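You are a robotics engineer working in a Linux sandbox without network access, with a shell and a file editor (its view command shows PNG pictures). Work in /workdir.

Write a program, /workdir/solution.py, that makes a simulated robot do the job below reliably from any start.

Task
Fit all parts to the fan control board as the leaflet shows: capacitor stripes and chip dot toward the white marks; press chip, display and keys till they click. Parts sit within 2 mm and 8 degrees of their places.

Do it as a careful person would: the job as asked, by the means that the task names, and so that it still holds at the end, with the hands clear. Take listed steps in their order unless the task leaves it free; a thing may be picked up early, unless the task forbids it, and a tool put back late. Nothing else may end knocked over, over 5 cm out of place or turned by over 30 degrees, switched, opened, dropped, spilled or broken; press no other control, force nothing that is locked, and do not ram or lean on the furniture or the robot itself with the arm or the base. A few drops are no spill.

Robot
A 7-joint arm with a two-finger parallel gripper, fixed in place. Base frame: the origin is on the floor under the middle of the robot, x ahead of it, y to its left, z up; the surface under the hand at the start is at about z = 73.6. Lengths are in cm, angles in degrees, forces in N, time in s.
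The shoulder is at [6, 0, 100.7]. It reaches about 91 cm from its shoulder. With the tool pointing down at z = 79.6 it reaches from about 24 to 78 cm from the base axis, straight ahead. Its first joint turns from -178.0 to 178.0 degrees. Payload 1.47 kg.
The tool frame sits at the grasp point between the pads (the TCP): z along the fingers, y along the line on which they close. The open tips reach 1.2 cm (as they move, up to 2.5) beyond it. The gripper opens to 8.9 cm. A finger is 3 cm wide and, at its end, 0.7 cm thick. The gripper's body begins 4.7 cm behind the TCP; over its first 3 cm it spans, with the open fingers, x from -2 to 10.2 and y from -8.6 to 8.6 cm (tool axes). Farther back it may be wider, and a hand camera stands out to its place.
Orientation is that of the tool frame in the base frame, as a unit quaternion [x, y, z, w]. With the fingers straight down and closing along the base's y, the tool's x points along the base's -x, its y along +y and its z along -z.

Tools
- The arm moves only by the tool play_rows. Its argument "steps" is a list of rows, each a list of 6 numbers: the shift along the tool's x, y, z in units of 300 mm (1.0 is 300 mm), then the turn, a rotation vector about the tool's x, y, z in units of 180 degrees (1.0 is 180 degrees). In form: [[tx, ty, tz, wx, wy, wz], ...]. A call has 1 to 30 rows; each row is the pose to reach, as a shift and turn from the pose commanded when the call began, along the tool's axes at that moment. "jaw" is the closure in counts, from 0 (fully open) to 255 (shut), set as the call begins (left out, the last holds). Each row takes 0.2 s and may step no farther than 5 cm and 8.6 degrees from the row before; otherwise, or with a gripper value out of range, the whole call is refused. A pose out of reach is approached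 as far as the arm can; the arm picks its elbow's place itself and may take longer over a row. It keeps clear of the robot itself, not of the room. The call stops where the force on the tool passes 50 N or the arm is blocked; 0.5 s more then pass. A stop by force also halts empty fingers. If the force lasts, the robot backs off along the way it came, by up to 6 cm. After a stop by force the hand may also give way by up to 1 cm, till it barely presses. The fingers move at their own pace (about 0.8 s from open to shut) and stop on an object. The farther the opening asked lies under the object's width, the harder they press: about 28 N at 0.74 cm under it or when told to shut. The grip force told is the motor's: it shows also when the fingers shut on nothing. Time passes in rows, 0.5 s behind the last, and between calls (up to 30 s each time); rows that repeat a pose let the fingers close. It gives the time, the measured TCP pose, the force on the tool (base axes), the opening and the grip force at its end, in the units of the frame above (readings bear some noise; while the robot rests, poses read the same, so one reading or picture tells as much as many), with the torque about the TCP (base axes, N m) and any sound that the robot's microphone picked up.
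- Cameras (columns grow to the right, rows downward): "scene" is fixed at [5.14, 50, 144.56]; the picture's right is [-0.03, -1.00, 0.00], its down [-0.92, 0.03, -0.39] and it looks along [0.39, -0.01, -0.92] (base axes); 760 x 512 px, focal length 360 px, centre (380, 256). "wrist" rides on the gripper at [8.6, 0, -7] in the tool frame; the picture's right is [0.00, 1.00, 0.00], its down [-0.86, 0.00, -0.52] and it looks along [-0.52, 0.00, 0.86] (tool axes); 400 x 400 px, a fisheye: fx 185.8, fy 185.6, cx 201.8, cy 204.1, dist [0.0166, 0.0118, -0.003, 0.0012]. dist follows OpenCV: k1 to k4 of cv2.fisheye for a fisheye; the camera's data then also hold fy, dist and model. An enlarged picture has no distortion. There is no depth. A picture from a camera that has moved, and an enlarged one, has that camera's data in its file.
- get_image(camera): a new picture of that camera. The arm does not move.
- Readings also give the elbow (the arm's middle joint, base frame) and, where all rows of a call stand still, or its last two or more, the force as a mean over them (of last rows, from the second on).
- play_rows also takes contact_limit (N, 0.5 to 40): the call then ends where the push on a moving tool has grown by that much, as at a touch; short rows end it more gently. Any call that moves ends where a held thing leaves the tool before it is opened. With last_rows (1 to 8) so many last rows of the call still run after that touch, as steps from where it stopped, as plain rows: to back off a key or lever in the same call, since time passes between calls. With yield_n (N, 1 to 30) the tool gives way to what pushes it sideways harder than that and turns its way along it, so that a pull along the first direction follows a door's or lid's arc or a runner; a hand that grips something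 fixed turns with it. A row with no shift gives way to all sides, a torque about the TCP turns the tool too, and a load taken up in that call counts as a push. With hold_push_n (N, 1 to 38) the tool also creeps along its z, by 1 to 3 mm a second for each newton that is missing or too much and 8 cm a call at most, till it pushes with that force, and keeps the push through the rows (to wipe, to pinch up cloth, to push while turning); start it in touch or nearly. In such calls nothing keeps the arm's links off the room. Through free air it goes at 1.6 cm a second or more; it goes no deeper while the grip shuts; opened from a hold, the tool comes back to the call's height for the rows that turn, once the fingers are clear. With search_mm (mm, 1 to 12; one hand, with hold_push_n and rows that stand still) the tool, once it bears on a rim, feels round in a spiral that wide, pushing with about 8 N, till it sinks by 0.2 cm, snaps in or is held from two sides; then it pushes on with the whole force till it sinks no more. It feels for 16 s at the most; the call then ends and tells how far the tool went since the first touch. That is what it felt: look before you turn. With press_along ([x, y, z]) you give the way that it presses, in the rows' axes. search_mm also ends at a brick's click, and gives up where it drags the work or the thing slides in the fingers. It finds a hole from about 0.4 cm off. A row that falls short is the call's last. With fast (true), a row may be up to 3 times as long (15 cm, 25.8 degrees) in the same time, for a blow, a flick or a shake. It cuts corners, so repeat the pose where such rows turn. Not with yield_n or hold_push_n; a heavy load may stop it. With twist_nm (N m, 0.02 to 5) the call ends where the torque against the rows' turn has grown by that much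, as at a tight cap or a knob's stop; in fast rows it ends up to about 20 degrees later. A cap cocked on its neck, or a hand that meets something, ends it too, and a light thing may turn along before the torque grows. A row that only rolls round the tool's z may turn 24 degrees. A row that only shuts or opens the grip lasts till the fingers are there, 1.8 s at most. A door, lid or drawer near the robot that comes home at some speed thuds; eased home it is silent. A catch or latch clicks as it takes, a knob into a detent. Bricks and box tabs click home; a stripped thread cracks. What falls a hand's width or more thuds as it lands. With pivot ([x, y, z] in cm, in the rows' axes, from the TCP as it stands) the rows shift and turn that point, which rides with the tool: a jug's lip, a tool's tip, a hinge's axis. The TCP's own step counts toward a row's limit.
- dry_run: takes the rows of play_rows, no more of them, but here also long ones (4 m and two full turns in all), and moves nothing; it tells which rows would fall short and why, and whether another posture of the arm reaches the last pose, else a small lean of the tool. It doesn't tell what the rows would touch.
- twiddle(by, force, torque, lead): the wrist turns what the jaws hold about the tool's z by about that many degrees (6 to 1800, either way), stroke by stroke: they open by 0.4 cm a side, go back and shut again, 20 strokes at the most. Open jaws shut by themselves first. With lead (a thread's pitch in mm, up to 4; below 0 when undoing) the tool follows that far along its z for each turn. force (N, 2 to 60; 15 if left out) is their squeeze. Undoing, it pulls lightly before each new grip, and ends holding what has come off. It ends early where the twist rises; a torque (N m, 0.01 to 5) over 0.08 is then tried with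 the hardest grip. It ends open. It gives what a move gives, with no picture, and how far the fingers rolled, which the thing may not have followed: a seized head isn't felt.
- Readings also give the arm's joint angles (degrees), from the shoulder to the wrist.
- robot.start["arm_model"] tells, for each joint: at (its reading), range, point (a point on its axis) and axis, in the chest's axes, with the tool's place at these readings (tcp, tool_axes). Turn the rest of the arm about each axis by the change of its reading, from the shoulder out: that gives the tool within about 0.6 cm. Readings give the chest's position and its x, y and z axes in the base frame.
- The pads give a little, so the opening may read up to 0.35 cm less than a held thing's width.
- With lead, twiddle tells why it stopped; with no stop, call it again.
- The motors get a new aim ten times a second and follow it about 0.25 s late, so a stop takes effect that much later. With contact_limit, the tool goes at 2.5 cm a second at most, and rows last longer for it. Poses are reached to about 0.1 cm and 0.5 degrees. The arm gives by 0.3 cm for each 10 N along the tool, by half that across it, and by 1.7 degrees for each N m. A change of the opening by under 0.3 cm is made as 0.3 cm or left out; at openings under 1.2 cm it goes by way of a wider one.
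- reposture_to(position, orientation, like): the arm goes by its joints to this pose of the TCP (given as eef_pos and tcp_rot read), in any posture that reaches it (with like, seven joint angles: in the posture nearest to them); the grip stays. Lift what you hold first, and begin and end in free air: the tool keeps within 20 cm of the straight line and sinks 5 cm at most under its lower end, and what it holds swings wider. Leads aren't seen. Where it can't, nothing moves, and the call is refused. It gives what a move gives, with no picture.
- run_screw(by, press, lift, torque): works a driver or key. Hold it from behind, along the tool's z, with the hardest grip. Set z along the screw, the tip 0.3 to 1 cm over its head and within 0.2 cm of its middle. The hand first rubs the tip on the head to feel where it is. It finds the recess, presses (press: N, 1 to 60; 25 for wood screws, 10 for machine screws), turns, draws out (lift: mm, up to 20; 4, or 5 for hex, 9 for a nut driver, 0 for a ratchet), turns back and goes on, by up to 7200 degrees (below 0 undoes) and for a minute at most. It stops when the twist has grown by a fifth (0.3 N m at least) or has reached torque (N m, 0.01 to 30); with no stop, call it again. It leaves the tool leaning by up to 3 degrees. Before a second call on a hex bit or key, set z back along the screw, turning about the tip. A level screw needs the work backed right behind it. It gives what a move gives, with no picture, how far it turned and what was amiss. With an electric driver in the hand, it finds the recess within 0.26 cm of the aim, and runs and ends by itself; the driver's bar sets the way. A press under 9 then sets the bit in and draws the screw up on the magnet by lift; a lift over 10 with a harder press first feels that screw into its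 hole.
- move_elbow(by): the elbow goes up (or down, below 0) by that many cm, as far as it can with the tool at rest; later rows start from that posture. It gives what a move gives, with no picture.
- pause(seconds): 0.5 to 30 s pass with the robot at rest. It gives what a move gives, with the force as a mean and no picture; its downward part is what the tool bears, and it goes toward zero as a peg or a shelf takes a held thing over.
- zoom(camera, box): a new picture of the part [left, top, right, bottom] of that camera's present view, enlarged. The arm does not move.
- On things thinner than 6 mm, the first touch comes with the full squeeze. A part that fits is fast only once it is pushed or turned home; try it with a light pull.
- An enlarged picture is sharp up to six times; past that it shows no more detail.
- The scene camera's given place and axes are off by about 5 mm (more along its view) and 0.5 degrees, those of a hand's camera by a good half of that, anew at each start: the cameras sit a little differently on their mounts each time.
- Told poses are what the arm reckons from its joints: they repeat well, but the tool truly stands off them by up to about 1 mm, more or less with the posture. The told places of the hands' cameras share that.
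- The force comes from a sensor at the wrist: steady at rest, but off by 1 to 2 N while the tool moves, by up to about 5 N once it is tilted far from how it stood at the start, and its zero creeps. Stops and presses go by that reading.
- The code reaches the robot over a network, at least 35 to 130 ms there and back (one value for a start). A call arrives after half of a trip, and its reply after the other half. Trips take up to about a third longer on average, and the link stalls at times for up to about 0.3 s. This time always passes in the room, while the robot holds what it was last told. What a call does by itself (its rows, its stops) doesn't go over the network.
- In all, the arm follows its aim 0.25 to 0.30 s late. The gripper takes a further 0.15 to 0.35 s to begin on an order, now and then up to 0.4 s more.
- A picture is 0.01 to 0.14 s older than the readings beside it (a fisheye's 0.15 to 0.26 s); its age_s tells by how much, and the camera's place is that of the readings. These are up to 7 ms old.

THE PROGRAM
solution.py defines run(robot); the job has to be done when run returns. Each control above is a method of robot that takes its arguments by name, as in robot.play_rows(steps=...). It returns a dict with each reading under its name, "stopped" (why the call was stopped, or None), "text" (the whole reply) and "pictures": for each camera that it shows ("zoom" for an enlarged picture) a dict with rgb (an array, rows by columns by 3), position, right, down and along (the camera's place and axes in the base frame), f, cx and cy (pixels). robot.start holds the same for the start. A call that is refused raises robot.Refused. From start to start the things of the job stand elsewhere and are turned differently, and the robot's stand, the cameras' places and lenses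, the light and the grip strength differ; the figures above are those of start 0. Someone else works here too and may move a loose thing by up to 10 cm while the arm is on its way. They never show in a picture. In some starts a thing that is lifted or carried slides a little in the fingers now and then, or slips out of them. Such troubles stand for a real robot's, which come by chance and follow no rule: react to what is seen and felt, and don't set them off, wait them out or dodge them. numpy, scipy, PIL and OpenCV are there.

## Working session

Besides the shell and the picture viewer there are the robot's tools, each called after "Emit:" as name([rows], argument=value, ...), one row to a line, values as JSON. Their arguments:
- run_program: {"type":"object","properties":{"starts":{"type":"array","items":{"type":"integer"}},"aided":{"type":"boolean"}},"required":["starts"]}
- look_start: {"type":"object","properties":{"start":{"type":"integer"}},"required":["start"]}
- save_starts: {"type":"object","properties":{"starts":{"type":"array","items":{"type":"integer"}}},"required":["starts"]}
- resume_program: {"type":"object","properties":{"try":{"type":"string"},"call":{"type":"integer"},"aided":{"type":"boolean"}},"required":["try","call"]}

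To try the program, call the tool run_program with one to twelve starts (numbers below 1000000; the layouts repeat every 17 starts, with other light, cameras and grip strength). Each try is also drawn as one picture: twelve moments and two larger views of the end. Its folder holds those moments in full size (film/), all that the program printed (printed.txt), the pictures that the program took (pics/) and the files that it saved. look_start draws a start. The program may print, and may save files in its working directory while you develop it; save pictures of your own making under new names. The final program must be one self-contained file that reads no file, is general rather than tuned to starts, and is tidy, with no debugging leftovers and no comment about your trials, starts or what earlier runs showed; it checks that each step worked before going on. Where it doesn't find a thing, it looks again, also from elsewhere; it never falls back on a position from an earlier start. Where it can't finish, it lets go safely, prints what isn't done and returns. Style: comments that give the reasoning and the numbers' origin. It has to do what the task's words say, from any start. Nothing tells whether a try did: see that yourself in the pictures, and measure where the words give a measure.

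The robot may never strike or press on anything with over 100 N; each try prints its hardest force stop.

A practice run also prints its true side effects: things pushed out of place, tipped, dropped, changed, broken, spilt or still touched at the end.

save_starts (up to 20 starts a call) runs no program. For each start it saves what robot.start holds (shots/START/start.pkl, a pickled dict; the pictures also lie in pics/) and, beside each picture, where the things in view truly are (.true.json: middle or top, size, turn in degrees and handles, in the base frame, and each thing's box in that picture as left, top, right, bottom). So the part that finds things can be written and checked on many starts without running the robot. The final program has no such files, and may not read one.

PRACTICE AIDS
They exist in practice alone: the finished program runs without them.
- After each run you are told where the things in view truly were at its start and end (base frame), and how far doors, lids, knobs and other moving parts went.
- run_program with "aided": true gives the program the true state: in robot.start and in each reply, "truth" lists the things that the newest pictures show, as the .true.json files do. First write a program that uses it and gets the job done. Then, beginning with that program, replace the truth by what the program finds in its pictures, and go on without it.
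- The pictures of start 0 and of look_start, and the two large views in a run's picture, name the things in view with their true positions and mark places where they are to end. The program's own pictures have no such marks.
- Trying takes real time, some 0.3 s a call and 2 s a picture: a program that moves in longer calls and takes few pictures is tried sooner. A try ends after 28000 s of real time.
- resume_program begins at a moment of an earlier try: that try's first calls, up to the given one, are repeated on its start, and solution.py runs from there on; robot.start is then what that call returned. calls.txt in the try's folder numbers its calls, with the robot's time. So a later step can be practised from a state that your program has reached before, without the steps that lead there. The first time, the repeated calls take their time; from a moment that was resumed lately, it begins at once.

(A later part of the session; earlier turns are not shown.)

```bash
cd /workdir && cat src/82_grips.py
```

```text
# ---------------------------------------------------------------------------
# Choosing grips. A lying part is taken with the hand leaning one way and stood up with it
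# leaning the other way; where no grip suits both ends, the part is set down in between.
# ---------------------------------------------------------------------------

PLAY = 0.35        # least room between an open finger and the part
CLEARANCE = 0.13   # least room between a finger and anything else
BERTH = 0.25       # and this much more around fitted parts, which tilt at a touch
HOVER = 5.0        # height from which the hand goes straight down
STEEPEST_LEAN = 66  # beyond this the wrist meets the table
TRANSFER = 2.0     # cost of picking a part up once more
LEVER_TURN = 44    # tipped this far over its own rim, a part has its pins out of the foam
# These parts are too squat to be turned far between fingers 3 cm wide. They are let go at the
# first tilt, past their balance, and tip on to the second.
TIPPING = {**dict.fromkeys((WHITE_KEY, RED_KEY, BUZZER), [(25, 0), (110, 90)]),
           **dict.fromkeys((CHIP, DISPLAY), [(25, 0), (55, 0)])}
Grip = namedtuple("Grip", "cost tool width")  # tool: its pose in the part's frame
# A pose of the part, and for each grip direction how deep the fingers can go and at what cost.
Place = namedtuple("Place", "pose depths costs")


@lru_cache(maxsize=4)
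class Grips:
    """All ways to pinch a shape: directions x offsets across the fingers x depths of the tips.

    Offsets and depths count from the part's middle.
    """

    OFFSETS, DEPTHS = np.arange(-1.2, 1.21, 0.3), np.arange(-1.2, 1.31, 0.05)

    def __init__(self, shape, roll):
        """roll: the direction of the first closing axis, which is free on a round part."""
        self.shape = shape
        points = shape.shell(0.25) - shape.middle
        frames = [leaning(roll + 90 + a) for a in range(0, 180, 15 if shape.round else 90)]
        rows = []
        for frame in frames + [turns(2, roll) @ turns(0, 90)] * bool(shape.foot == 0):
            axes, along = frame @ turns(1, np.arange(0, 360, 5)), points @ frame[:, 1]
            width, contacts = np.ptp(along), points[along > along.max() - 0.04]
            if shape.round and frame[2, 1] < 0.5:
                width = 2 * shape.half[0]
                contacts = grid([0], [0], np.linspace(-0.5, 0.5, 12) * shape.height)
            rows.append((axes, self.hold_costs(contacts, axes), np.full(len(axes), width)))
        self.axes, self.costs, self.widths = map(np.concatenate, zip(*rows))
        self.least = np.minimum.accumulate(self.costs, axis=2)

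    def hold_costs(self, contacts, axes):
        """A deep bite keeps the part from slipping out, a wide contact keeps it from turning."""
        across, deep = ((contacts @ axes[..., k].T)[..., None, None] for k in (0, 2))
        insets = np.minimum(np.float32(FINGER_WIDTH / 2 - np.abs(across - self.OFFSETS[:, None])),
                            np.float32(self.DEPTHS - deep)) - PAD_SETBACK
        shares = np.clip(insets / 0.15 + 0.5, 1e-6, 1)
        means = np.tensordot(shares / shares.sum(0), np.c_[contacts, (contacts ** 2).sum(1)], (0, 0))
        spread = np.sqrt(np.abs(means[..., 3] - (means[..., :3] ** 2).sum(-1)))
        off_centre = np.einsum("nkdi,ni->nkd", means[..., :3], axes[..., 0]) - self.OFFSETS[:, None]
        bite = insets.max(0)
        costs = (0.1 / np.clip(bite, 0.01, 0.9) ** 2 + 0.3 / (np.minimum(spread, 0.7) + 0.1)
                 + 0.2 * off_centre ** 2 + 0.1 * self.DEPTHS)
        return np.where(bite > 0.13, costs, np.inf)

    def place(self, X, floor, bodies=None, easy_lean=65):
        """How deep the fingers can go with the part at X; a lean of easy_lean costs one."""
        middle, axes = apply(X, self.shape.middle), X[:3, :3] @ self.axes
        lean = angle_between(axes[..., 2], -UP)
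        x, y, z = axes[:, 2].T[..., None]
        outer = self.widths[:, None] / 2 + PLAY + FINGER_END
        room = (middle[2] - floor - CLEARANCE + x * self.OFFSETS
                - np.abs(x) * FINGER_WIDTH / 2 - np.abs(y) * outer)
        able = (lean < STEEPEST_LEAN) & (np.abs(y[:, 0]) < 0.55)
        depths = np.where(able[:, None], room / np.maximum(-z, 0.1), -9)
        if bodies:
            # Grid points just inside the bodies stand for them, each as a ball that fills them.
            points = grid(spaced(4.5, 0.25), spaced(4.5, 0.25), np.arange(0.12, 4.5, 0.25))
            points[:, 2] += floor - middle[2]
            inside = -bodies.distance(points + middle, 0.5)
            shell = (inside > 0) & (inside < 0.26)
            points, margin = points[shell], inside[shell] + CLEARANCE
            for n in np.flatnonzero(able):
                across, out, deep = (points @ axes[n]).T
                out = np.abs(out) - self.widths[n] / 2
                # The finger grows thicker 1.7 and 3.6 cm behind its tip.
                behind = np.select([out < -margin] + [out < PLAY + t + margin for t in (0.7, 1.15, 2.4)],
                                   [99, 0, 1.7, 3.6], 99)
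                hit = np.abs(across - self.OFFSETS[:, None]) < FINGER_WIDTH / 2 + margin
                depths[n] = np.minimum(depths[n], np.where(hit, deep + behind - margin, 9).min(1, initial=9))
        return Place(X, depths, (lean / easy_lean) ** 2 + 4 * y[:, 0] ** 2)

    def between(self, a, b):
        """The grips that the fingers have room for at both places, cheapest first."""
        last = np.searchsorted(self.DEPTHS, np.minimum(a.depths, b.depths)) - 1
        costs = np.take_along_axis(self.least, last[..., None], 2)[..., 0]
        costs = np.where(last < 0, np.inf, costs + (a.costs + b.costs)[:, None])
        for n in np.argsort(costs.min(1))[:np.isfinite(costs).any(1).sum()]:
            k, width = costs[n].argmin(), self.widths[n]
            depth = self.DEPTHS[self.costs[n, k, :last[n, k] + 1].argmin()]
            tool = (pose(self.shape.middle, self.axes[n])
                    @ pose([self.OFFSETS[k], 0, depth - tip_reach(width)]))
            for side in (0, 180):
                yield Grip(costs[n, k], tool @ spin(side), width)


def effort(tool, width, bodies, margin=0.15):
    """The strain of working at a tool pose and above it; infinite if the arm can't.

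    Plans keep a margin, which small errors may use up later.
    """
    total, joints = 0.0, None
    for T in (raised(tool, HOVER), tool):
        joints, strain = best_posture(T, like=joints)
        if strain > 3.5 - 8 * margin:
            return np.inf
        gap = body_gap(bodies, T, width + 2 * PLAY, joints)
        if gap < 0.25 + margin or min(finger_gap(bodies, T, width + p) for p in (0, 2 * PLAY)) < margin - 0.2:
            return np.inf
        total += 0.4 * strain + 0.2 / gap
    return total


def sliding_axes(tool):
    """Level along the pads, across them, and upward along them."""
    y = tool[:3, 1]
    z = unit(UP - y * y[2])
    return np.c_[np.cross(y, z), y, z]


def tipped(tool, width, angle):
    """The tool tipped sideways over a finger's lowest corner; toward its y if above zero."""
    corners = apply(tool, grid([-FINGER_WIDTH / 2, FINGER_WIDTH / 2],
                               [np.sign(angle) * (width / 2 + FINGER_END)], [tip_reach(width)]))
    corner = corners[corners[:, 2].argmin()]
    return pose(corner, rot(-angle * sliding_axes(tool)[:, 0])) @ pose(-corner) @ tool


class Planner:
    """Plans the next move of one loose part toward its seat."""

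    def __init__(self, world, thing, seat, tried=()):
        """tried: the tool's poses at earlier picks of this part."""
        self.world, self.thing, self.tried = world, thing, tried
        self.bodies, self.pad = world.bodies(berth=BERTH), world.foam_under(thing)
        self.floor = world.floor(thing.centre)[0] if self.pad is None else self.pad[2, 3] + FOAM_HEIGHT
        shape, X = thing.shape, thing.pose
        roll = round(heading(X[2]) + 90) if shape.round and abs(X[2, 2]) < 0.98 else 0
        self.grips = Grips(shape, roll)
        self.seats = [world.board @ pose(seat) @ spin(a) for a in range(0, 360, shape.period or 90)]
        # A drum lies on any line of its side; those under a closing axis are the useful ones.
        self.rests = [X @ spin(heading(X[2]) - 15 * round(heading(X[2]) / 15) - roll)
                      if shape.round and abs(X[2, 2]) < 0.1 else X
                      for X, upset in shape.rests if (upset > 9.5 or shape.round) and (shape.pins or X[2, 2] > -0.9)]
        self.releases = list(self.rests)

        def tilted(angle):
            axes = turns(0, -angle) @ turns(2, -roll)
            return pose(-UP * (shape.shell(0.25) @ axes[2]).min(), axes)

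        for release, rest in TIPPING.get(shape, ()):
            self.releases.append(tilted(release))
            self.rests.append(tilted(rest))

    def effort(self, tool, width):
        """What has been tried before costs extra, so that a failure is not simply repeated."""
        repeats = sum(norm((tool - T)[:3, 3]) < 1.5 and norm(rotvec(tool @ inv(T))) < 12
                      for T in self.tried)
        return effort(tool, width, self.bodies) + 1.5 * repeats

    def best_grip(self, a, b, fixed):
        """The best grip between two places; the arm is only tried at the fixed ones."""
        best = Grip(np.inf, None, None)
        ground = Bodies([(pose(), TABLE.hull)])
        for grip in self.grips.between(a, b):
            if grip.cost + 0.2 >= best.cost:
                break
            cost = grip.cost
            for place in (a, b):
                tool = place.pose @ grip.tool
                if any(place is other for other in fixed):
                    cost += self.effort(tool, grip.width) if cost < best.cost else 0
                elif ground.distance(apply(tool, hand_points(4.0)[1])).min() < 0.8:
                    cost = np.inf
            best = min(best, grip._replace(cost=cost), key=lambda entry: entry.cost)
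        return best

    def plan(self):
        """The grip to take, and the pose to set the part down in (None: it goes to its seat).

        Flat parts can only be turned over if they are let go a little above the table.
        """
        drops = (0.0, 0.7, 2.4) if self.tried else (0.0, 0.7)
        plans = [plan for plan in map(self.search, drops) if plan]
        return min(plans, key=lambda plan: plan[0])[1:] if plans else self.haul()

    def search(self, drop):
        """The cheapest way, with up to two stops: its cost, first grip and first stop."""
        thing, grips = self.thing, self.grips
        # The tips may graze the foam, which gives half as much bite again on a chip.
        on_foam = abs(self.floor - self.world.table[2, 3] - FOAM_HEIGHT) < 0.01
        start = grips.place(thing.pose, self.floor - 0.1 * on_foam, self.bodies)
        lift = 0.1 * (thing.shape in CLICKING)  # these are let go before they are home
        fixed = [start] + [grips.place(raised(X, lift), self.world.board[2, 3], self.bodies, 38)
                           for X in self.seats]
        sources = fixed + [grips.place(X, 0.0) for X in self.rests]
        places = fixed + [grips.place(raised(X, drop), 0.0) for X in self.releases]
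        first_rest = len(fixed)

        @lru_cache(maxsize=None)
        def hoped(i, j):
            return next(grips.between(sources[i], places[j]), Grip(np.inf, None, None)).cost

        @lru_cache(maxsize=None)
        def proven(i, j):
            return self.best_grip(sources[i], places[j], fixed)

        # Best first: a way is costed by the fingers alone, and by the arm only once it leads.
        queue = [(0.0, False, (0,))]
        for _ in range(400):
            if not queue:
                break
            cost, checked, way = heappop(queue)
            legs = list(zip(way, way[1:]))
            if np.isinf(cost):
                break
            if not 0 < way[-1] < first_rest:
                for j in range(1 if legs or thing.roll_known else first_rest,
                               len(places) if len(legs) < 2 else first_rest):
                    heappush(queue, (cost + TRANSFER + hoped(way[-1], j), False, (*way, j)))
            elif not checked:
                heappush(queue, (sum(TRANSFER + proven(*leg).cost for leg in legs), True, way))
            elif len(legs) == 1:
                return cost, proven(*legs[0]), None
            else:
                release, rest = places[way[1]].pose, sources[way[1]].pose
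                first, second = proven(*legs[0]), proven(*legs[1])
                target = self.stage(release, [first, second._replace(tool=inv(release) @ rest @ second.tool)])
                if target is not None:
                    return cost + 4 * drop, first, target
        return None

    def pinches(self):
        """Grips with level jaws on whatever faces, edges or rims lie opposite each other."""
        thing = self.thing
        shape, room = thing.shape, thing.centre[2] - self.floor - CLEARANCE
        points = shape.shell(0.12)
        on_pin, points = points[:, 2] < -0.1, apply(thing.pose, points) - thing.centre
        first = heading(thing.pose[:3, np.abs(thing.pose[2, :3]).argmin()])
        for azimuth, lean, offset, short in product(
                first + np.arange(0, 360, 10), range(0, 51, 5), Grips.OFFSETS, (0, 0.3, 0.6)):
            axes = leaning(azimuth, lean)
            x, _, z = axes[2]
            depth = (room + x * (offset - FINGER_WIDTH / 2)) / -z - short
            across, out, deep = (points @ axes).T
            inset = np.minimum(FINGER_WIDTH / 2 - np.abs(across - offset), depth - deep)
            low, high = out[inset > -0.15].min(initial=0), out[inset > -0.15].max(initial=0)
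            a, b = ((np.abs(out - end) < 0.03) & (inset > 0.25) for end in (low, high))
            if a.any() and b.any() and high - low > 1:
                skew = np.hypot(across[a, None] - across[b], deep[a, None] - deep[b]).min()
                cost = (10 * skew / (high - low) + 0.4 / min(inset[a].max(), inset[b].max())
                        + 0.5 * abs(across[a | b].mean()) + on_pin[a | b].any() + (lean / 65) ** 2)
                tool = (inv(thing.pose) @ pose(thing.centre, axes)
                        @ pose([offset, (low + high) / 2, depth - tip_reach(high - low)]))
                yield from (Grip(cost, tool @ spin(side), high - low) for side in (0, 180))

    def haul(self):
        """A part that lies too far out or too hemmed in is first fetched, as it lies, to an open spot."""
        thing, best = self.thing, Grip(7.0, None, None)
        for grip in sorted(self.pinches(), key=lambda entry: entry.cost):
            if grip.cost < best.cost:
                cost = grip.cost + self.effort(thing.pose @ grip.tool, grip.width)
                best = min(best, grip._replace(cost=cost), key=lambda entry: entry.cost)
        return best, self.parking(best)

    def parking(self, grip):
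        """An open spot for the part, as it lies, that the arm can serve with a grip."""
        X = self.thing.pose
        lowest = apply(X, self.thing.shape.shell(0.25))[:, 2].min()
        target = self.stage(raised(X, -lowest), [grip]) if grip.width else None
        if target is None:
            raise Trouble(f"no grip suits the {self.thing.shape.name}")
        return target

    def towing(self):
        """How far the pad has to be drawn in for an upright hand to get at the part."""
        tip = np.r_[self.thing.centre[:2], self.floor + tip_reach(0) + HOVER]
        for way in np.outer(np.arange(0, -9, -1), self.pad[:3, 1]):
            if best_posture(pose(tip + way, leaning(azimuth_of(tip + way))))[1] < 0.5:
                break
        return way

    def lever(self):
        """For a part that sticks in the foam: a grip with the tips on the foam, and the angle by
        which the hand has room to tip it over.

        Tipped along the slits and toward the middle of the pad, it moves the pad least.
        """
        shape, X, pad = self.thing.shape, self.thing.pose, self.pad
        best = (np.inf, None, 0)
        for yaw, lean, twist, side in product(range(0, 360, 15 if shape.round else 90),
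                                              (0, 5, 10, 20), (0, 180), (-1, 1)):
            axes = leaning(heading((pad if shape.round else X)[:3, 0]) + yaw, lean)
            width = np.ptp(apply(X, shape.shell(0.25)) @ axes[:, 1])
            # A leaning finger bites deepest next to its lower corner.
            tool = (pose([*self.thing.centre[:2], self.floor + 0.5 * axes[2, 0]], axes)
                    @ pose([min(lean, 1), 0, -tip_reach(width)]) @ spin(twist))
            way = side * tool[:3, 1]
            cost = lean / 4 + 3 * abs(way @ pad[:3, 1]) + 0.1 * way @ (X - pad)[:3, 3]
            for angle in np.array([1, 0, 0.5]) * side * LEVER_TURN:
                if cost < best[0]:
                    cost += self.effort(raised(tipped(tool, width, angle), 0.3), width)
            best = min(best, (cost, Grip(cost, inv(X) @ tool, width), side * LEVER_TURN),
                       key=lambda entry: entry[0])
        if np.isinf(best[0]):
            raise Trouble("it sticks in the foam, and there is no room to lever it out")
        return best[1:]

    @cached_property
    def free_spots(self):
        """Open places on the table, well within reach and away from its edge, best first."""
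        world = self.world
        spots = table_plan(world, 2.0)[3:-3, 3:-3].reshape(-1, 3)
        reach = norm((spots - SHOULDER)[:, :2], axis=1)
        spots = spots[(reach > 36) & (reach < 66)]
        above = Bodies(world.furniture()[1:] + world.loose())
        room = above.distance(spots + 0.3 * UP, 8.0)
        merit = room - 0.08 * norm(spots - self.thing.centre, axis=1) - 99 * (room < 3.5)
        found = []
        while len(found) < 10 and merit.max() > -50:
            found.append(spots[merit.argmax()])
            merit[norm(spots - found[-1], axis=1) < 6] = -99
        return found

    def stage(self, rest, grips):
        """A pose on the table, in the given rest, at which the arm can work with all the grips."""
        best = (np.inf, None)
        for rank, spot in enumerate(self.free_spots):
            for yaw in range(0, 360, 20):
                X = spin(yaw) @ rest
                X[:3, 3] += spot - apply(X, self.thing.shape.middle) * [1, 1, 0]
                cost = 0.1 * rank
                for grip in grips:
                    cost += effort(X @ grip.tool, grip.width + 1, self.bodies) if cost < best[0] else 0
                best = min(best, (cost, X), key=lambda entry: entry[0])
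            if best[0] < 0.1 * rank + 0.5 * len(grips):
                break
        return best[1]
```

```bash
cd /workdir && cat src/85_handler.py
```

```text
# ---------------------------------------------------------------------------
# Picking up and setting down
# ---------------------------------------------------------------------------

SQUEEZE = 0.75  # the opening is asked this far under the part's width, which gives about 20 N


def above(tool, height):
    """The tool drawn up along its pads, so that the fingers keep clear of the part between them."""
    return pose(sliding_axes(tool)[:, 2] * height) @ tool


def fit_held(shape, X, views, axes, forced):
    """The pose of a part between the pads, from a picture and the pose that it had before.

    One picture tells little of distance and tilt, so each change has to be paid for with
    edges that it explains. A carried part may sink a little; only a forced one turns much.
    """
    middle = apply(X, shape.middle)
    poses = [refine(shape, X, views, [0.1, 0.1, 0.003, 0.1, 0.1, 0.5],
                    rot(swing(UP, middle - views[0].eye)))]
    poses += [refine(shape, pose(axes[:, 2] * z) @ X, views, [0.03, 0.05, 0.15, 0.3, 1, 0.3], axes)
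              for z in (0, -0.25, -0.5)]
    poses += [refine(shape, pose(middle + axes @ [x, 0, z], rot(axes[:, 1] * turn)) @ pose(-middle) @ X,
                     views, [0.15, 0.03, 0.15, 0.5, 8, 0.5], axes, reach=0.15)
              for x, z, turn in product((-0.3, 0, 0.3), (-0.3, 0, 0.3), (-15, 0, 15))]
    marks = [edge_marks(shape, Y, views) for Y in poses]
    most = max(1, *(lengths.sum() for _, lengths in marks))
    merits = [(support - 0.3) @ lengths / most - 0.03 * (Y is not poses[0])
              - np.abs((apply(Y, shape.middle) - middle) @ axes) @ [0.25, 0, 0.07]
              - norm(rotvec(Y @ inv(X))) / (400 if forced else 130)
              for Y, (support, lengths) in zip(poses, marks)]
    return poses[np.argmax(merits)]


class Handler:
    """Takes a part, keeps track of how it sits in the fingers, and lets it go."""

    def __init__(self, lookout):
        self.lookout, self.arm, self.eyes = lookout, lookout.arm, lookout.eyes
        self.shape = self.grip = None  # of the held part
        self.picks = []                # the tool's poses each time that this part was picked up
        self.towed = 0 * UP            # how far a pad has been drawn from its place

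    @property
    def world(self):
        return self.lookout.world

    @property
    def load_pose(self):
        return self.arm.tool @ inv(self.grip.tool)

    def opening(self, tool, width, bodies):
        """The widest of a few openings for which the fingers have room to spare."""
        needed = min(CLEARANCE, finger_gap(bodies, tool, width + 2 * PLAY)) - 0.05
        plays = [p for p in (0.8, 0.55) if all(finger_gap(bodies, tool, width + 2 * q) > needed
                                               for q in (0.6, p + 0.2))]
        return width + 2 * max(plays, default=PLAY)

    def lower(self, tool, pace=2.5):
        if not self.arm.move(tool, pace=pace, contact_limit=6):
            raise Trouble(f"stopped on the way down ({self.arm.stopped})")

    def confirm(self, thing):
        """Checks that a part still lies in front of the fingers, and corrects its place."""
        shape, others = thing.shape, self.world.bodies()
        views = [self.eyes.look(thing.centre, shape.radius + 1)]
        X = refine(shape, thing.pose, views, [0.15, 0.15, 0.01, 0.01, 0.01, 3], others=others)
        if rate(shape, X, views, others) < 0.8 * LIKELY and edge_support(shape, X, views, others) < SURE:
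            raise Trouble("it is not where it was seen")
        thing.pose = X

    def grasp(self, thing, grip, squeeze=SQUEEZE):
        arm, bodies = self.arm, self.world.bodies(berth=BERTH)
        opening = self.opening(thing.pose @ grip.tool, grip.width, bodies)
        self.picks.append(thing.pose @ grip.tool)
        arm.set_width(opening)
        self.lookout.go(above(self.picks[-1], HOVER))
        self.confirm(thing)
        tool = self.picks[-1] = thing.pose @ grip.tool
        arm.zero = arm.force
        self.lower(above(tool, 2.5))
        self.lower(above(tool, 0.4))
        arm.move(tool, pace=0.15, contact_limit=3)
        arm.set_width(grip.width - squeeze)
        if abs(arm.width - grip.width) > 0.4:
            arm.set_width(opening)
            raise Trouble("the fingers missed it")
        self.shape, self.grip = thing.shape, grip._replace(width=arm.width)
        # The fingers centre the part; along the pads it stays where it lay.
        offset = apply(inv(tool), arm.tool[:3, 3]) * [1, 0, 1]
        self.note_load(arm.tool @ pose(-offset) @ inv(grip.tool))

    def draw_out(self):
        """Lifts the held part's pins out of the foam; tells whether they came.

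        Beside a slit they stick, and the pad (2.4 N, half that by its edge) would come along.
        """
        arm = self.arm
        for height in (0.7, 1.4):
            arm.shift(0.7 * UP, pace=0.3)
            arm.settle()
            if arm.bearing < -0.8:
                arm.shift(-height * UP, pace=0.3, contact_limit=4)
                return False
        return True

    def pry(self, turn):
        """Tips the held part over, bearing on the pad with 10 N. Held flat, it has to follow."""
        arm = self.arm
        for angle in [0] + [turn / 11] * 11:
            if arm.width > self.grip.width - 0.25:
                arm.move(pose(GIVE * (arm.force - arm.zero - 10 * UP)) @ tipped(arm.tool, arm.width, angle))

    def tow(self, pad, way):
        """Slides a pad over the table along with the hand."""
        self.arm.shift(way, pace=0.4, contact_limit=15)
        self.world.shift_pad(pad, way)
        self.towed = self.towed + way

    def unstick(self, thing, place):
        """Levers the held part out of the foam. That takes a deep, upright grip, for which a
        far pad is drawn nearer by the part, and afterwards slid back by the finger tips."""
        planner = Planner(self.world, thing, place)
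        way = planner.towing()
        self.tow(planner.pad, way)
        self.let_go()
        thing.pose = pose(way) @ thing.pose
        grip, turn = Planner(self.world, thing, place, self.picks).lever()
        self.grasp(thing, grip, squeeze=grip.width)
        self.pry(turn)
        self.tow(planner.pad, -self.towed)
        self.arm.ease()
        if not self.draw_out():
            self.let_go()
            raise Trouble("it sticks in the foam")

    def lift(self, forced=False):
        arm = self.arm
        arm.shift(UP, pace=0.3, rest=0)
        arm.shift(UP * (self.picks[-1][2, 3] + HOVER - arm.tool[2, 3]))
        self.look_at_load(forced)

    def note_load(self, X):
        self.grip = self.grip._replace(tool=inv(X) @ self.arm.tool)
        self.arm.load = apply(inv(self.grip.tool), self.shape.shell(0.6))

    def note_empty(self):
        self.shape, self.arm.load = None, np.zeros((0, 3))

    def holding(self):
        """Empty fingers go on shutting, and their force dies away."""
        self.arm.settle()
        if self.shape and (self.arm.grip_force < 3 or self.arm.width < 0.3):
            self.note_empty()
            self.lookout.expect_at(self.arm.tip)
        return self.shape is not None

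    def look_at_load(self, forced=False):
        """Measures how the held part sits; it may have slid or turned between the pads."""
        if not self.holding():
            raise Trouble("it slipped out of the fingers")
        shape, X = self.shape, self.load_pose
        views = [self.eyes.look(apply(X, shape.middle), shape.radius + 1)]
        self.note_load(fit_held(shape, X, views, sliding_axes(self.arm.tool), forced))

    def let_go(self):
        """Opens as far as there is room and draws the fingers out."""
        arm = self.arm
        self.lookout.expect_at(apply(self.load_pose, self.shape.middle), axis=self.load_pose[:3, 2])
        self.note_empty()
        arm.set_width(self.opening(arm.tool, arm.width, self.world.bodies(berth=BERTH)))
        arm.shift(sliding_axes(arm.tool)[:, 2] * HOVER, pace=1.5)

    def release_at(self, tool):
        """Lowers the held part toward a tool pose till it touches, and lets it go."""
        if self.arm.move(raised(tool, 0.7), contact_limit=4):
            self.arm.touch(-2.7 * UP, 2.5)
        self.let_go()

    def set_down(self, X):
        self.lookout.go(raised(X @ self.grip.tool, HOVER))
        self.look_at_load()
        self.release_at(X @ self.grip.tool)

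    def put_back(self):
        """Returns the held part to where it came from; failing that, to what lies below."""
        try:
            self.lookout.go(raised(self.picks[-1], HOVER))
            self.release_at(self.picks[-1])
        except Trouble:
            self.arm.shift(-40 * UP, contact_limit=3)
            self.let_go()
```

```bash
cd /workdir && cat src/90_fitter.py; cat dev/hook.py
```

```text
# ---------------------------------------------------------------------------
# Fitting. The board slides at 3 N, so a part is never rubbed over it to find its holes:
# it is borne down lightly, and lifted again if it does not sink.
# ---------------------------------------------------------------------------

def aims(shape):
    """Small shifts and turns with which to try a part in its seat, likeliest first.

    A hole takes a pin from 0.1 cm off. Only a round part's roll can be several degrees out.
    """
    shifts = [0 * UP, *0.14 * ring(np.arange(0, 360, 60)), *0.26 * ring(np.arange(30, 360, 60))]
    rolls = (0, 10, -10, 20, -20) if shape.round and shape.pins else (0,)
    pairs = sorted(product(shifts, rolls), key=lambda aim: np.hypot(norm(aim[0]), aim[1] / 150))
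    return [pose(shift) @ spin(roll) for shift, roll in pairs[:13]]


class Fitter(Handler):
    """Seats are poses in the board's frame, so they follow the board when it is found anew."""

    def best_seat(self, place):
        """Of the poses in which the held part fits its place, the easiest for the arm."""
        seats = [pose(place) @ spin(roll) for roll in range(0, 360, self.shape.period or 30)]
        bodies = self.world.bodies(berth=BERTH)
        efforts = [effort(self.over(seat, 0.15), self.grip.width, bodies, 0) for seat in seats]
        if np.isinf(min(efforts)):
            raise Trouble("held like this, it cannot reach its seat")
        return seats[np.argmin(efforts)]

    def over(self, seat, height):
        """The tool's pose that holds the part at a height over a seat."""
        return raised(self.world.board @ seat @ self.grip.tool, height)

    def offset(self, seat, X):
        return apply(inv(self.world.board @ seat), X[:3, 3])

    def approach(self, place):
        """Brings the held part close over its place, wherever the board now stands; gives the seat."""
        for last in (False, True):
            seat = self.best_seat(place)
            self.lookout.go(self.over(seat, HOVER))
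            self.look_at_load()
            if self.lookout.track_board(place, [(self.load_pose, self.shape.hull)]) or last:
                break
            self.lookout.locate_board()
        self.lower(self.over(seat, 1.6))
        self.look_at_load()
        self.best_seat(place)  # it may have slid on the way
        self.arm.zero = self.arm.force
        self.lower(self.over(seat, 0.9))
        return seat

    def tap(self, seat, height):
        """Bears the held part lightly down toward a height over a seat; gives the height reached."""
        self.arm.move(self.over(seat, height + 0.7), pace=0.4)
        self.arm.move(self.over(seat, height), pace=0.15)
        log('   tap', self.offset(seat, self.load_pose), self.arm.force - self.arm.zero)
        return self.offset(seat, self.load_pose)[2]

    def enter(self, seat):
        """Feels the held part into its holes; tells whether it sank."""
        arm, shape = self.arm, self.shape

        def sunk():
            return rim - self.offset(seat, self.load_pose)[2]

        # A first touch beside the holes tells how high the part stands when it is not in.
        across = unit(arm.tool[:3, 1] * [1, 1, 0]) @ self.world.board[:3, :3]
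        rim = self.tap(pose(0.33 * across) @ seat, 0.1 if shape.pins else 0.03)
        if shape.pins and rim < 0.2:
            arm.ease(0.7)
            rim = self.tap(pose(-0.33 * across) @ seat, 0.1)
            if rim < 0.2:
                raise Trouble("its pins are not underneath")
        rim = max(rim, 0.3)
        # Pins go in by 0.5 cm, and what has to click goes 0.25 cm before that.
        enough = 0.26 if shape.pins else 0.15
        for aim in aims(shape):
            arm.ease(0.4)
            if arm.bearing < -1.5:  # the holes hold it fast, and the board would come along
                arm.shift(-0.4 * UP)
                return True
            self.tap(seat @ aim, rim - 0.42)
            # A relay's pins are tight from the start. Others are only helped once they are part
            # way in: pushed while on the surface, a part turns between the pads.
            if sunk() < enough and (shape is RELAY or sunk() > 0.42 * enough):
                arm.push(26 if arm.tool[2, 2] < -0.93 and not shape.round else 12,
                         lambda: sunk() > enough + 0.03 or arm.clicked)
                log('   pushed', self.offset(seat, self.load_pose), arm.force - arm.zero)
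                self.look_at_load(forced=True)
                if angle_between(self.load_pose[:3, 2], UP) > 6:
                    break
            if sunk() >= enough or arm.clicked:
                arm.ease()
                log('   eased', self.offset(seat, self.load_pose), arm.force - arm.zero)
                return True
        arm.ease(0.4)
        return False

    def insert(self, place):
        """Leaves the held part standing in its holes; gives its seat."""
        self.arm.clicked = False
        for _ in range(2):
            seat = self.approach(place)
            if self.enter(seat):
                self.let_go()
                return seat
            self.arm.shift(HOVER * UP)
        raise Trouble("it does not go into its holes")

    def pressing_tool(self, top):
        """A free tool pose with the shut finger tips on a point; upright if the arm allows."""
        bodies = self.world.bodies()
        for lean in (0, 12, -12, 25, -25):
            tools = [pose(top, leaning(azimuth_of(top) + yaw) @ turns(0, lean))
                     @ pose([0, -0.6 * np.sign(lean), -tip_reach(0)]) for yaw in range(0, 360, 30)]
            efforts = [effort(T, -2 * PLAY, bodies) - min(finger_gap(bodies, T, 0), 0.6) for T in tools]
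            if min(efforts) < np.inf:
                return tools[np.argmin(efforts)]
        raise Trouble("the fingers cannot get at its top")

    def check_seat(self, shape, seat):
        """The camera has to show the part standing in its seat."""
        X, others = self.world.board @ seat, self.world.bodies()
        views = [self.eyes.look(apply(X, shape.middle), shape.radius + 1)]
        Y = refine(shape, X, views, [0.1, 0.1, 0.3, 3, 3, 3], others=others, reach=0.15)
        log('   seat', self.offset(seat, Y), shape.misfit(X, Y), rate(shape, Y, views, others), truth(shape, Y, X))
        dump_world(self.world, f'e{views[0].n:03d}', shape=shape.name, seat=seat)
        if rate(shape, Y, views, others) < SEATED or shape.misfit(X, Y) > 15:
            raise Trouble("it does not stand in its seat")

    def press(self, shape, seat):
        """Presses a part home with the shut fingers, and checks the height of its top."""
        arm, world = self.arm, self.world
        tool = inv(world.board) @ self.pressing_tool(apply(world.board @ seat, UP * shape.height))
        self.lookout.go(raised(world.board @ tool, HOVER))
        self.lookout.track_board(seat[:3, 3], [(world.board @ seat, shape.hull)])
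        self.check_seat(shape, seat)
        tool = world.board @ tool

        def proud():
            return arm.tool[2, 3] - tool[2, 3]

        arm.set_width(0)
        self.lower(raised(tool, 1.6))
        self.lower(raised(tool, 0.6))
        arm.zero = arm.force
        arm.touch(-0.8 * UP)
        log('   top', arm.tool[:3, 3] - tool[:3, 3])
        # Push fits take up to 35 N; the robot stops by itself at 50.
        arm.push(40, lambda: proud() < -0.3 or (
            arm.clicked and arm.bearing > 8 if shape in CLICKING else proud() < 0.08 and arm.bearing > 22))
        height = proud()
        log('   pressed', arm.tool[:3, 3] - tool[:3, 3], arm.force - arm.zero, arm.clicked)
        arm.ease(0.1)
        arm.shift(HOVER * UP)
        if abs(height) > (0.1 if shape in CLICKING and not arm.clicked else 0.2):
            raise Trouble(f"after pressing, its top is {height:+.2f} cm off")

    def stands_in(self, thing, place):
        """The seat in which a part that was taken for loose already stands, if any."""
        shape = thing.shape
        for roll in range(0, 360, shape.period or 360):
            seat = pose(place) @ spin(roll)
            fits = shape.misfit(self.world.board @ seat, thing.pose) < 15 or not thing.roll_known
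            if fits and np.abs(self.offset(seat, thing.pose)).max() < 0.3:
                return seat
        return None

    def advance(self, shape, place, elsewhere):
        """Takes a part of this shape one move nearer to its place, or home.

        elsewhere: it is only moved to an open spot, where it can be seen and gripped anew.
        """
        world, thing = self.world, self.lookout.find(shape)
        # Whatever happens from here on, the part has to be looked for anew.
        world.things.remove(thing)
        self.lookout.expect_at(thing.centre)
        if shape is DISPLAY:
            # It reads the same either way up, and is taken to lie upright for the worker.
            thing.pose = same_way(thing.pose, world.board if world.on_board(thing) else world.table)
        seat = None if elsewhere else self.stands_in(thing, place)
        if seat is None:
            planner = Planner(world, thing, place, self.picks)
            grip, rest = planner.haul() if elsewhere else planner.plan()
            self.grasp(thing, grip)
            stuck = planner.pad is not None and not self.draw_out()
            if stuck:
                self.unstick(thing, place)
                rest = planner.parking(self.grip)
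            self.lift(forced=stuck)
            if rest is not None:
                self.set_down(rest)
                return
            seat = self.insert(place)
        self.press(shape, seat)
        world.fitted[place], world.patches, self.picks = (shape, seat), [], []

    def recover(self):
        """Gets the hand clear and empty. After a trouble on the board, that is checked over."""
        arm, world = self.arm, self.world
        at_board = (np.abs(apply(inv(world.board), arm.tip)) < [*BOARD.half, 10]).all()
        if arm.tip[2] < world.board[2, 3] + HOVER - 1:
            arm.shift(HOVER * UP)
        if self.holding():
            self.put_back()
        if at_board:
            with suppress(Trouble):
                self.lookout.review()

    def prepare(self):
        for _ in range(3):
            try:
                self.lookout.discover()
                self.lookout.calibrate()
                self.lookout.survey()
                return True
            except Trouble as trouble:
                print(f"Looking around: {trouble}")
        return False

    def work(self):
        """Follows the leaflet as far as it can; gives the seats that stay open."""
        if not self.prepare():
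            return SEATS
        world, moves, troubles = self.world, Counter(), 0
        while world.open_seats():
            shape, place = world.open_seats()[0]
            moves[place] += 1
            if moves[place] > 18 or troubles > 6:
                break
            try:
                self.advance(shape, place, elsewhere=troubles in (2, 5))
                troubles = 0
                if not world.open_seats():
                    self.lookout.review()
            except Trouble as trouble:
                print(f"{shape.name}: {trouble}")
                troubles += 4 if isinstance(trouble, NotFound) else 1
                self.recover()
        return world.open_seats()


def run(robot):
    arm = Arm(robot)
    left = Fitter(Lookout(arm, Eyes(arm))).work()
    print("Not fitted: " + ", ".join(shape.name for shape, _ in left) if left
          else "All parts are fitted.")
# ---- dev hook
import builtins, pickle, time, traceback, sys
np.set_printoptions(precision=2,suppress=True,linewidth=200)
_t0=time.time(); _S=dict(clock=0,n=0,calls=0,truth={},tag='')
def log(*a):
    with open('log.txt','a') as f: builtins.print(f"[{_S['calls']} {_S['clock']:.0f}s/{time.time()-_t0:.0f} v{_S['n']}]",*[round(float(x),2) if isinstance(x,(float,np.floating)) else x for x in a],file=f)
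def print(*a): log('PRINT',*a); builtins.print(*a)
class Spy:
    def __init__(s,r): s._r=r; s.start=r.start; s.Refused=r.Refused
    def __getattr__(s,k):
        f=getattr(s._r,k)
        def g(**kw):
            try: r=f(**kw)
            except s.Refused as e: log('REFUSED',k,e,np.array(kw.get('like',[])),np.array(kw.get('position',[]))); raise
            _S['calls']+=1; _S['moment']=np.array(r.get('moment',_S.get('moment')))
            _S['clock']=r.get('clock',_S['clock'])
            if r.get('truth'): _S['truth']=r['truth']
            if k=='reposture_to' and np.abs(np.array(r['joint angles'])-kw['like']).max()>12: log('POSTURE',np.array(kw['like']),r['joint angles'])
            if r.get('heard') or (r.get('stopped') and 'as much as was asked' not in r['stopped']): log('   ',k,'heard',r.get('heard'),'stopped',r.get('stopped'))
            return r
        return g
_zoom=Eyes.zoom
def _z(self,c):
    v=_zoom(self,c); p={k:x for k,x in v.lens.items() if k!='rgb'}; fr=sys._getframe(1)
    while fr.f_code.co_name in('z','look','<listcomp>','<genexpr>'): fr=fr.f_back
    p.update(png=cv2.imencode('.png',v.lens['rgb'])[1].tobytes(),T=self.arm.tool,width=self.arm.width,q=self.arm.joints,error=self.error,gains=self.gains.copy(),truth=_S['truth'],tag=_S['tag'])
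    pickle.dump(p,open(f"{_S['n']:03d}_{fr.f_code.co_name}.pkl",'wb')); v.n=_S['n']; _S['v']=v; _S['n']+=1; return v
Eyes.zoom=_z
def dump_world(w,name,**more):
    pickle.dump(dict(pads=w.pads,board=w.board,leaflet=w.leaflet,table=w.table,clutter=[tuple(s) for s in w.clutter],fitted=[(s.name,X) for s,X in w.fitted.values()],things=[(t.score,t.shape.name,t.pose,t.roll_known) for t in w.things],patches=[(p.cells,p.strength) for p in w.patches],**more),open(name+'.pk','wb'))
TN={'round buzzer':BUZZER,'terminal strip':TERMINAL,'blue relay':RELAY,'small purple capacitor':PURPLE,'tall brown capacitor':BROWN,'copper choke':CHOKE,'yellow filter capacitor':YELLOW,'grey motor capacitor':GREY,'finned board cooler':COOLER,'small transformer':TRANSFORMER,'long chip':CHIP,'two-digit display':DISPLAY,'cream key cap':WHITE_KEY,'red key cap':RED_KEY}
def truth(shape,X,F=None):
    """true centre less the centre at F (or X); tilt; yaw less F's"""
    F=X if F is None else F; m=UP*(shape.height+shape.foot)/2; T=[t for t in _S['truth'] if TN.get(t['name']) is shape]
    if not T: return 'T-'
    t=min(T,key=lambda t:norm(apply(X,m)-t['centre']))
    return f"T{t['centre']-apply(F,m)} tilt {t.get('tilt')}/{angle_between(F[:3,2],UP):.0f} yaw {wrap(t.get('yaw',0)-heading(F[:3,0])):.0f}"
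def trace(cls,name,pre=None,post=None):
    f=getattr(cls,name)
    def g(*a,**k):
        if pre: pre(*a,**k)
        r=f(*a,**k)
        if post: post(r,*a,**k)
        return r
    setattr(cls,name,g)
def _fit(s,shape,place,**k):
    if _S.get('place')!=place: log('=====',shape.name,place)
    _S['place']=place; dump_world(s.world,f"w{_S['calls']:04d}",error=s.eyes.error,gains=s.eyes.gains)
trace(Fitter,'advance',_fit)
_work=Fitter.work
def _w(s):
    left=_work(s); lost=[]
    while left and s.world and s.world.things and len(lost)<2:
        print('GIVEUP',left[0][0].name); lost.append(left[0]); SEATS.remove(left[0]); s.prepare=lambda:True; s.picks=[]; left=_work(s)
    return left+lost
Fitter.work=_w
trace(Handler,'draw_out',None,lambda r,s:log('  draw',r,s.arm.bearing))
_sr=stands_right
def stands_right(shape,X,views,o):
    r=_sr(shape,X,views,o)
    if _S['rate']<.3 or not r: log('  review',shape.name,r,_S['rate'])
    return r
def _plan(r,s):
    g,X=r[:2]; t=s.thing; tool=t.pose@g.tool; dump_world(s.world,f"p{_S['calls']:04d}",thing=(t.shape.name,t.pose))
    log(f"  plan r{norm((t.centre-SHOULDER)[:2]):.0f} t{angle_between(t.pose[:3,2],UP):.0f} ->",'seat' if X is None else f"t{angle_between(X[:3,2],UP):.0f} {X[:3,3]}",f"c{g.cost:.1f} w{g.width:.1f} lean{angle_between(tool[:3,2],-UP):.0f}/{angle_between(((pose() if X is None else X)@g.tool)[:3,2],-UP):.0f} tip{apply(g.tool,UP*tip_reach(g.width)).round(1)} y{g.tool[:3,1]}")
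trace(Planner,'plan',None,_plan); trace(Planner,'lever',None,lambda r,s:log('  lever',r[0].cost,r[1],'lean',angle_between((s.thing.pose@r[0].tool)[:3,2],-UP),(s.thing.pose@r[0].tool)[:3,1]@s.pad[:3,:3]*np.sign(r[1]))); trace(Handler,'tow',None,lambda r,s,p,w:log('  tow',w,s.arm.force-s.arm.zero,s.arm.width)); trace(Planner,'haul',lambda s:log('  haul'))
def _c0(s,t): _S['X0']=t.pose
def _c1(r,s,t): log('  confirm',t.centre-apply(_S['X0'],t.shape.middle),'rate',_S['rate'],truth(t.shape,t.pose))
trace(Handler,'confirm',_c0,_c1)
_rate=rate
def rate(*a): _S['rate']=_rate(*a); return _S['rate']
def _l0(s,*a,**k): _S['G0']=s.grip.tool
def _l1(r,s,*a,**k):
    sh=s.shape; X0=s.arm.tool@inv(_S['G0']); X=s.load_pose; A=sliding_axes(s.arm.tool)
    pickle.dump(dict(shape=sh.name,X0=X0,X=X,view=_S['n']-1,a=a,k=k),open(f"h{_S['n']-1:03d}.pk",'wb'))
    log('  load',(apply(X,sh.middle)-apply(X0,sh.middle))@A,(rotvec(X@inv(X0))@A).round(),'w',s.arm.width,s.arm.grip_force,'sup',edge_support(sh,X,[_S['v']],None),truth(sh,X))
trace(Handler,'look_at_load',_l0,_l1)
def _t0_(s,*a,**k): _S['B0']=s.world.board.copy()
def _t1(r,s,spot=(0,0,0),*a,**k): log('  board',bool(r),apply(s.world.board,spot)-apply(_S['B0'],spot),rotvec(s.world.board@inv(_S['B0']))[2])
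trace(Lookout,'track_board',_t0_,_t1); trace(Lookout,'locate_board',_t0_,_t1)
def _sv(r,s,*a): log('survey',len(s.world.patches),'patches',len(s.world.things),'things'); dump_world(s.world,f"s{_S['calls']:04d}")
trace(Lookout,'survey',None,_sv)
_identify=identify
def identify(views,cells,floors,others,shapes,axis):
    m=_identify(views,cells,floors,others,shapes,axis)
    pickle.dump(dict(views=[v.n for v in views],cells=cells,floors=floors,axis=axis,others=others.__dict__,m=(m.score,m.shape and m.shape.name,m.pose,m.way_is_clear)),open(f"i{views[0].n:03d}_{len(views)}_{len(cells)}.pk",'wb'))
    log(' id',[v.n for v in views],cells.mean(0),m.score,*((m.shape.name,m.way_is_clear,truth(m.shape,m.pose)) if m.shape else ()))
    return m
_run=run
def run(robot):
    try: _run(Spy(robot))
    except Exception: log(traceback.format_exc()); builtins.print('CRASH')
    log('end')
_adj=adjust_camera
def adjust_camera(s,b):
    e,B=_adj(s,b)
    log('camera',e[:3,3],rotvec(e),'board',B[:3,3],heading(B[:3,0]),'holes',[len(x[1]) for x in s],'miss',np.array([np.median(norm(to_pixels(v.lens,apply(inv(v.camera@e)@B,h))-p,axis=1))/v.scale(B[:3,3]) for v,p,h in s if len(p)]))
    return e,B
```

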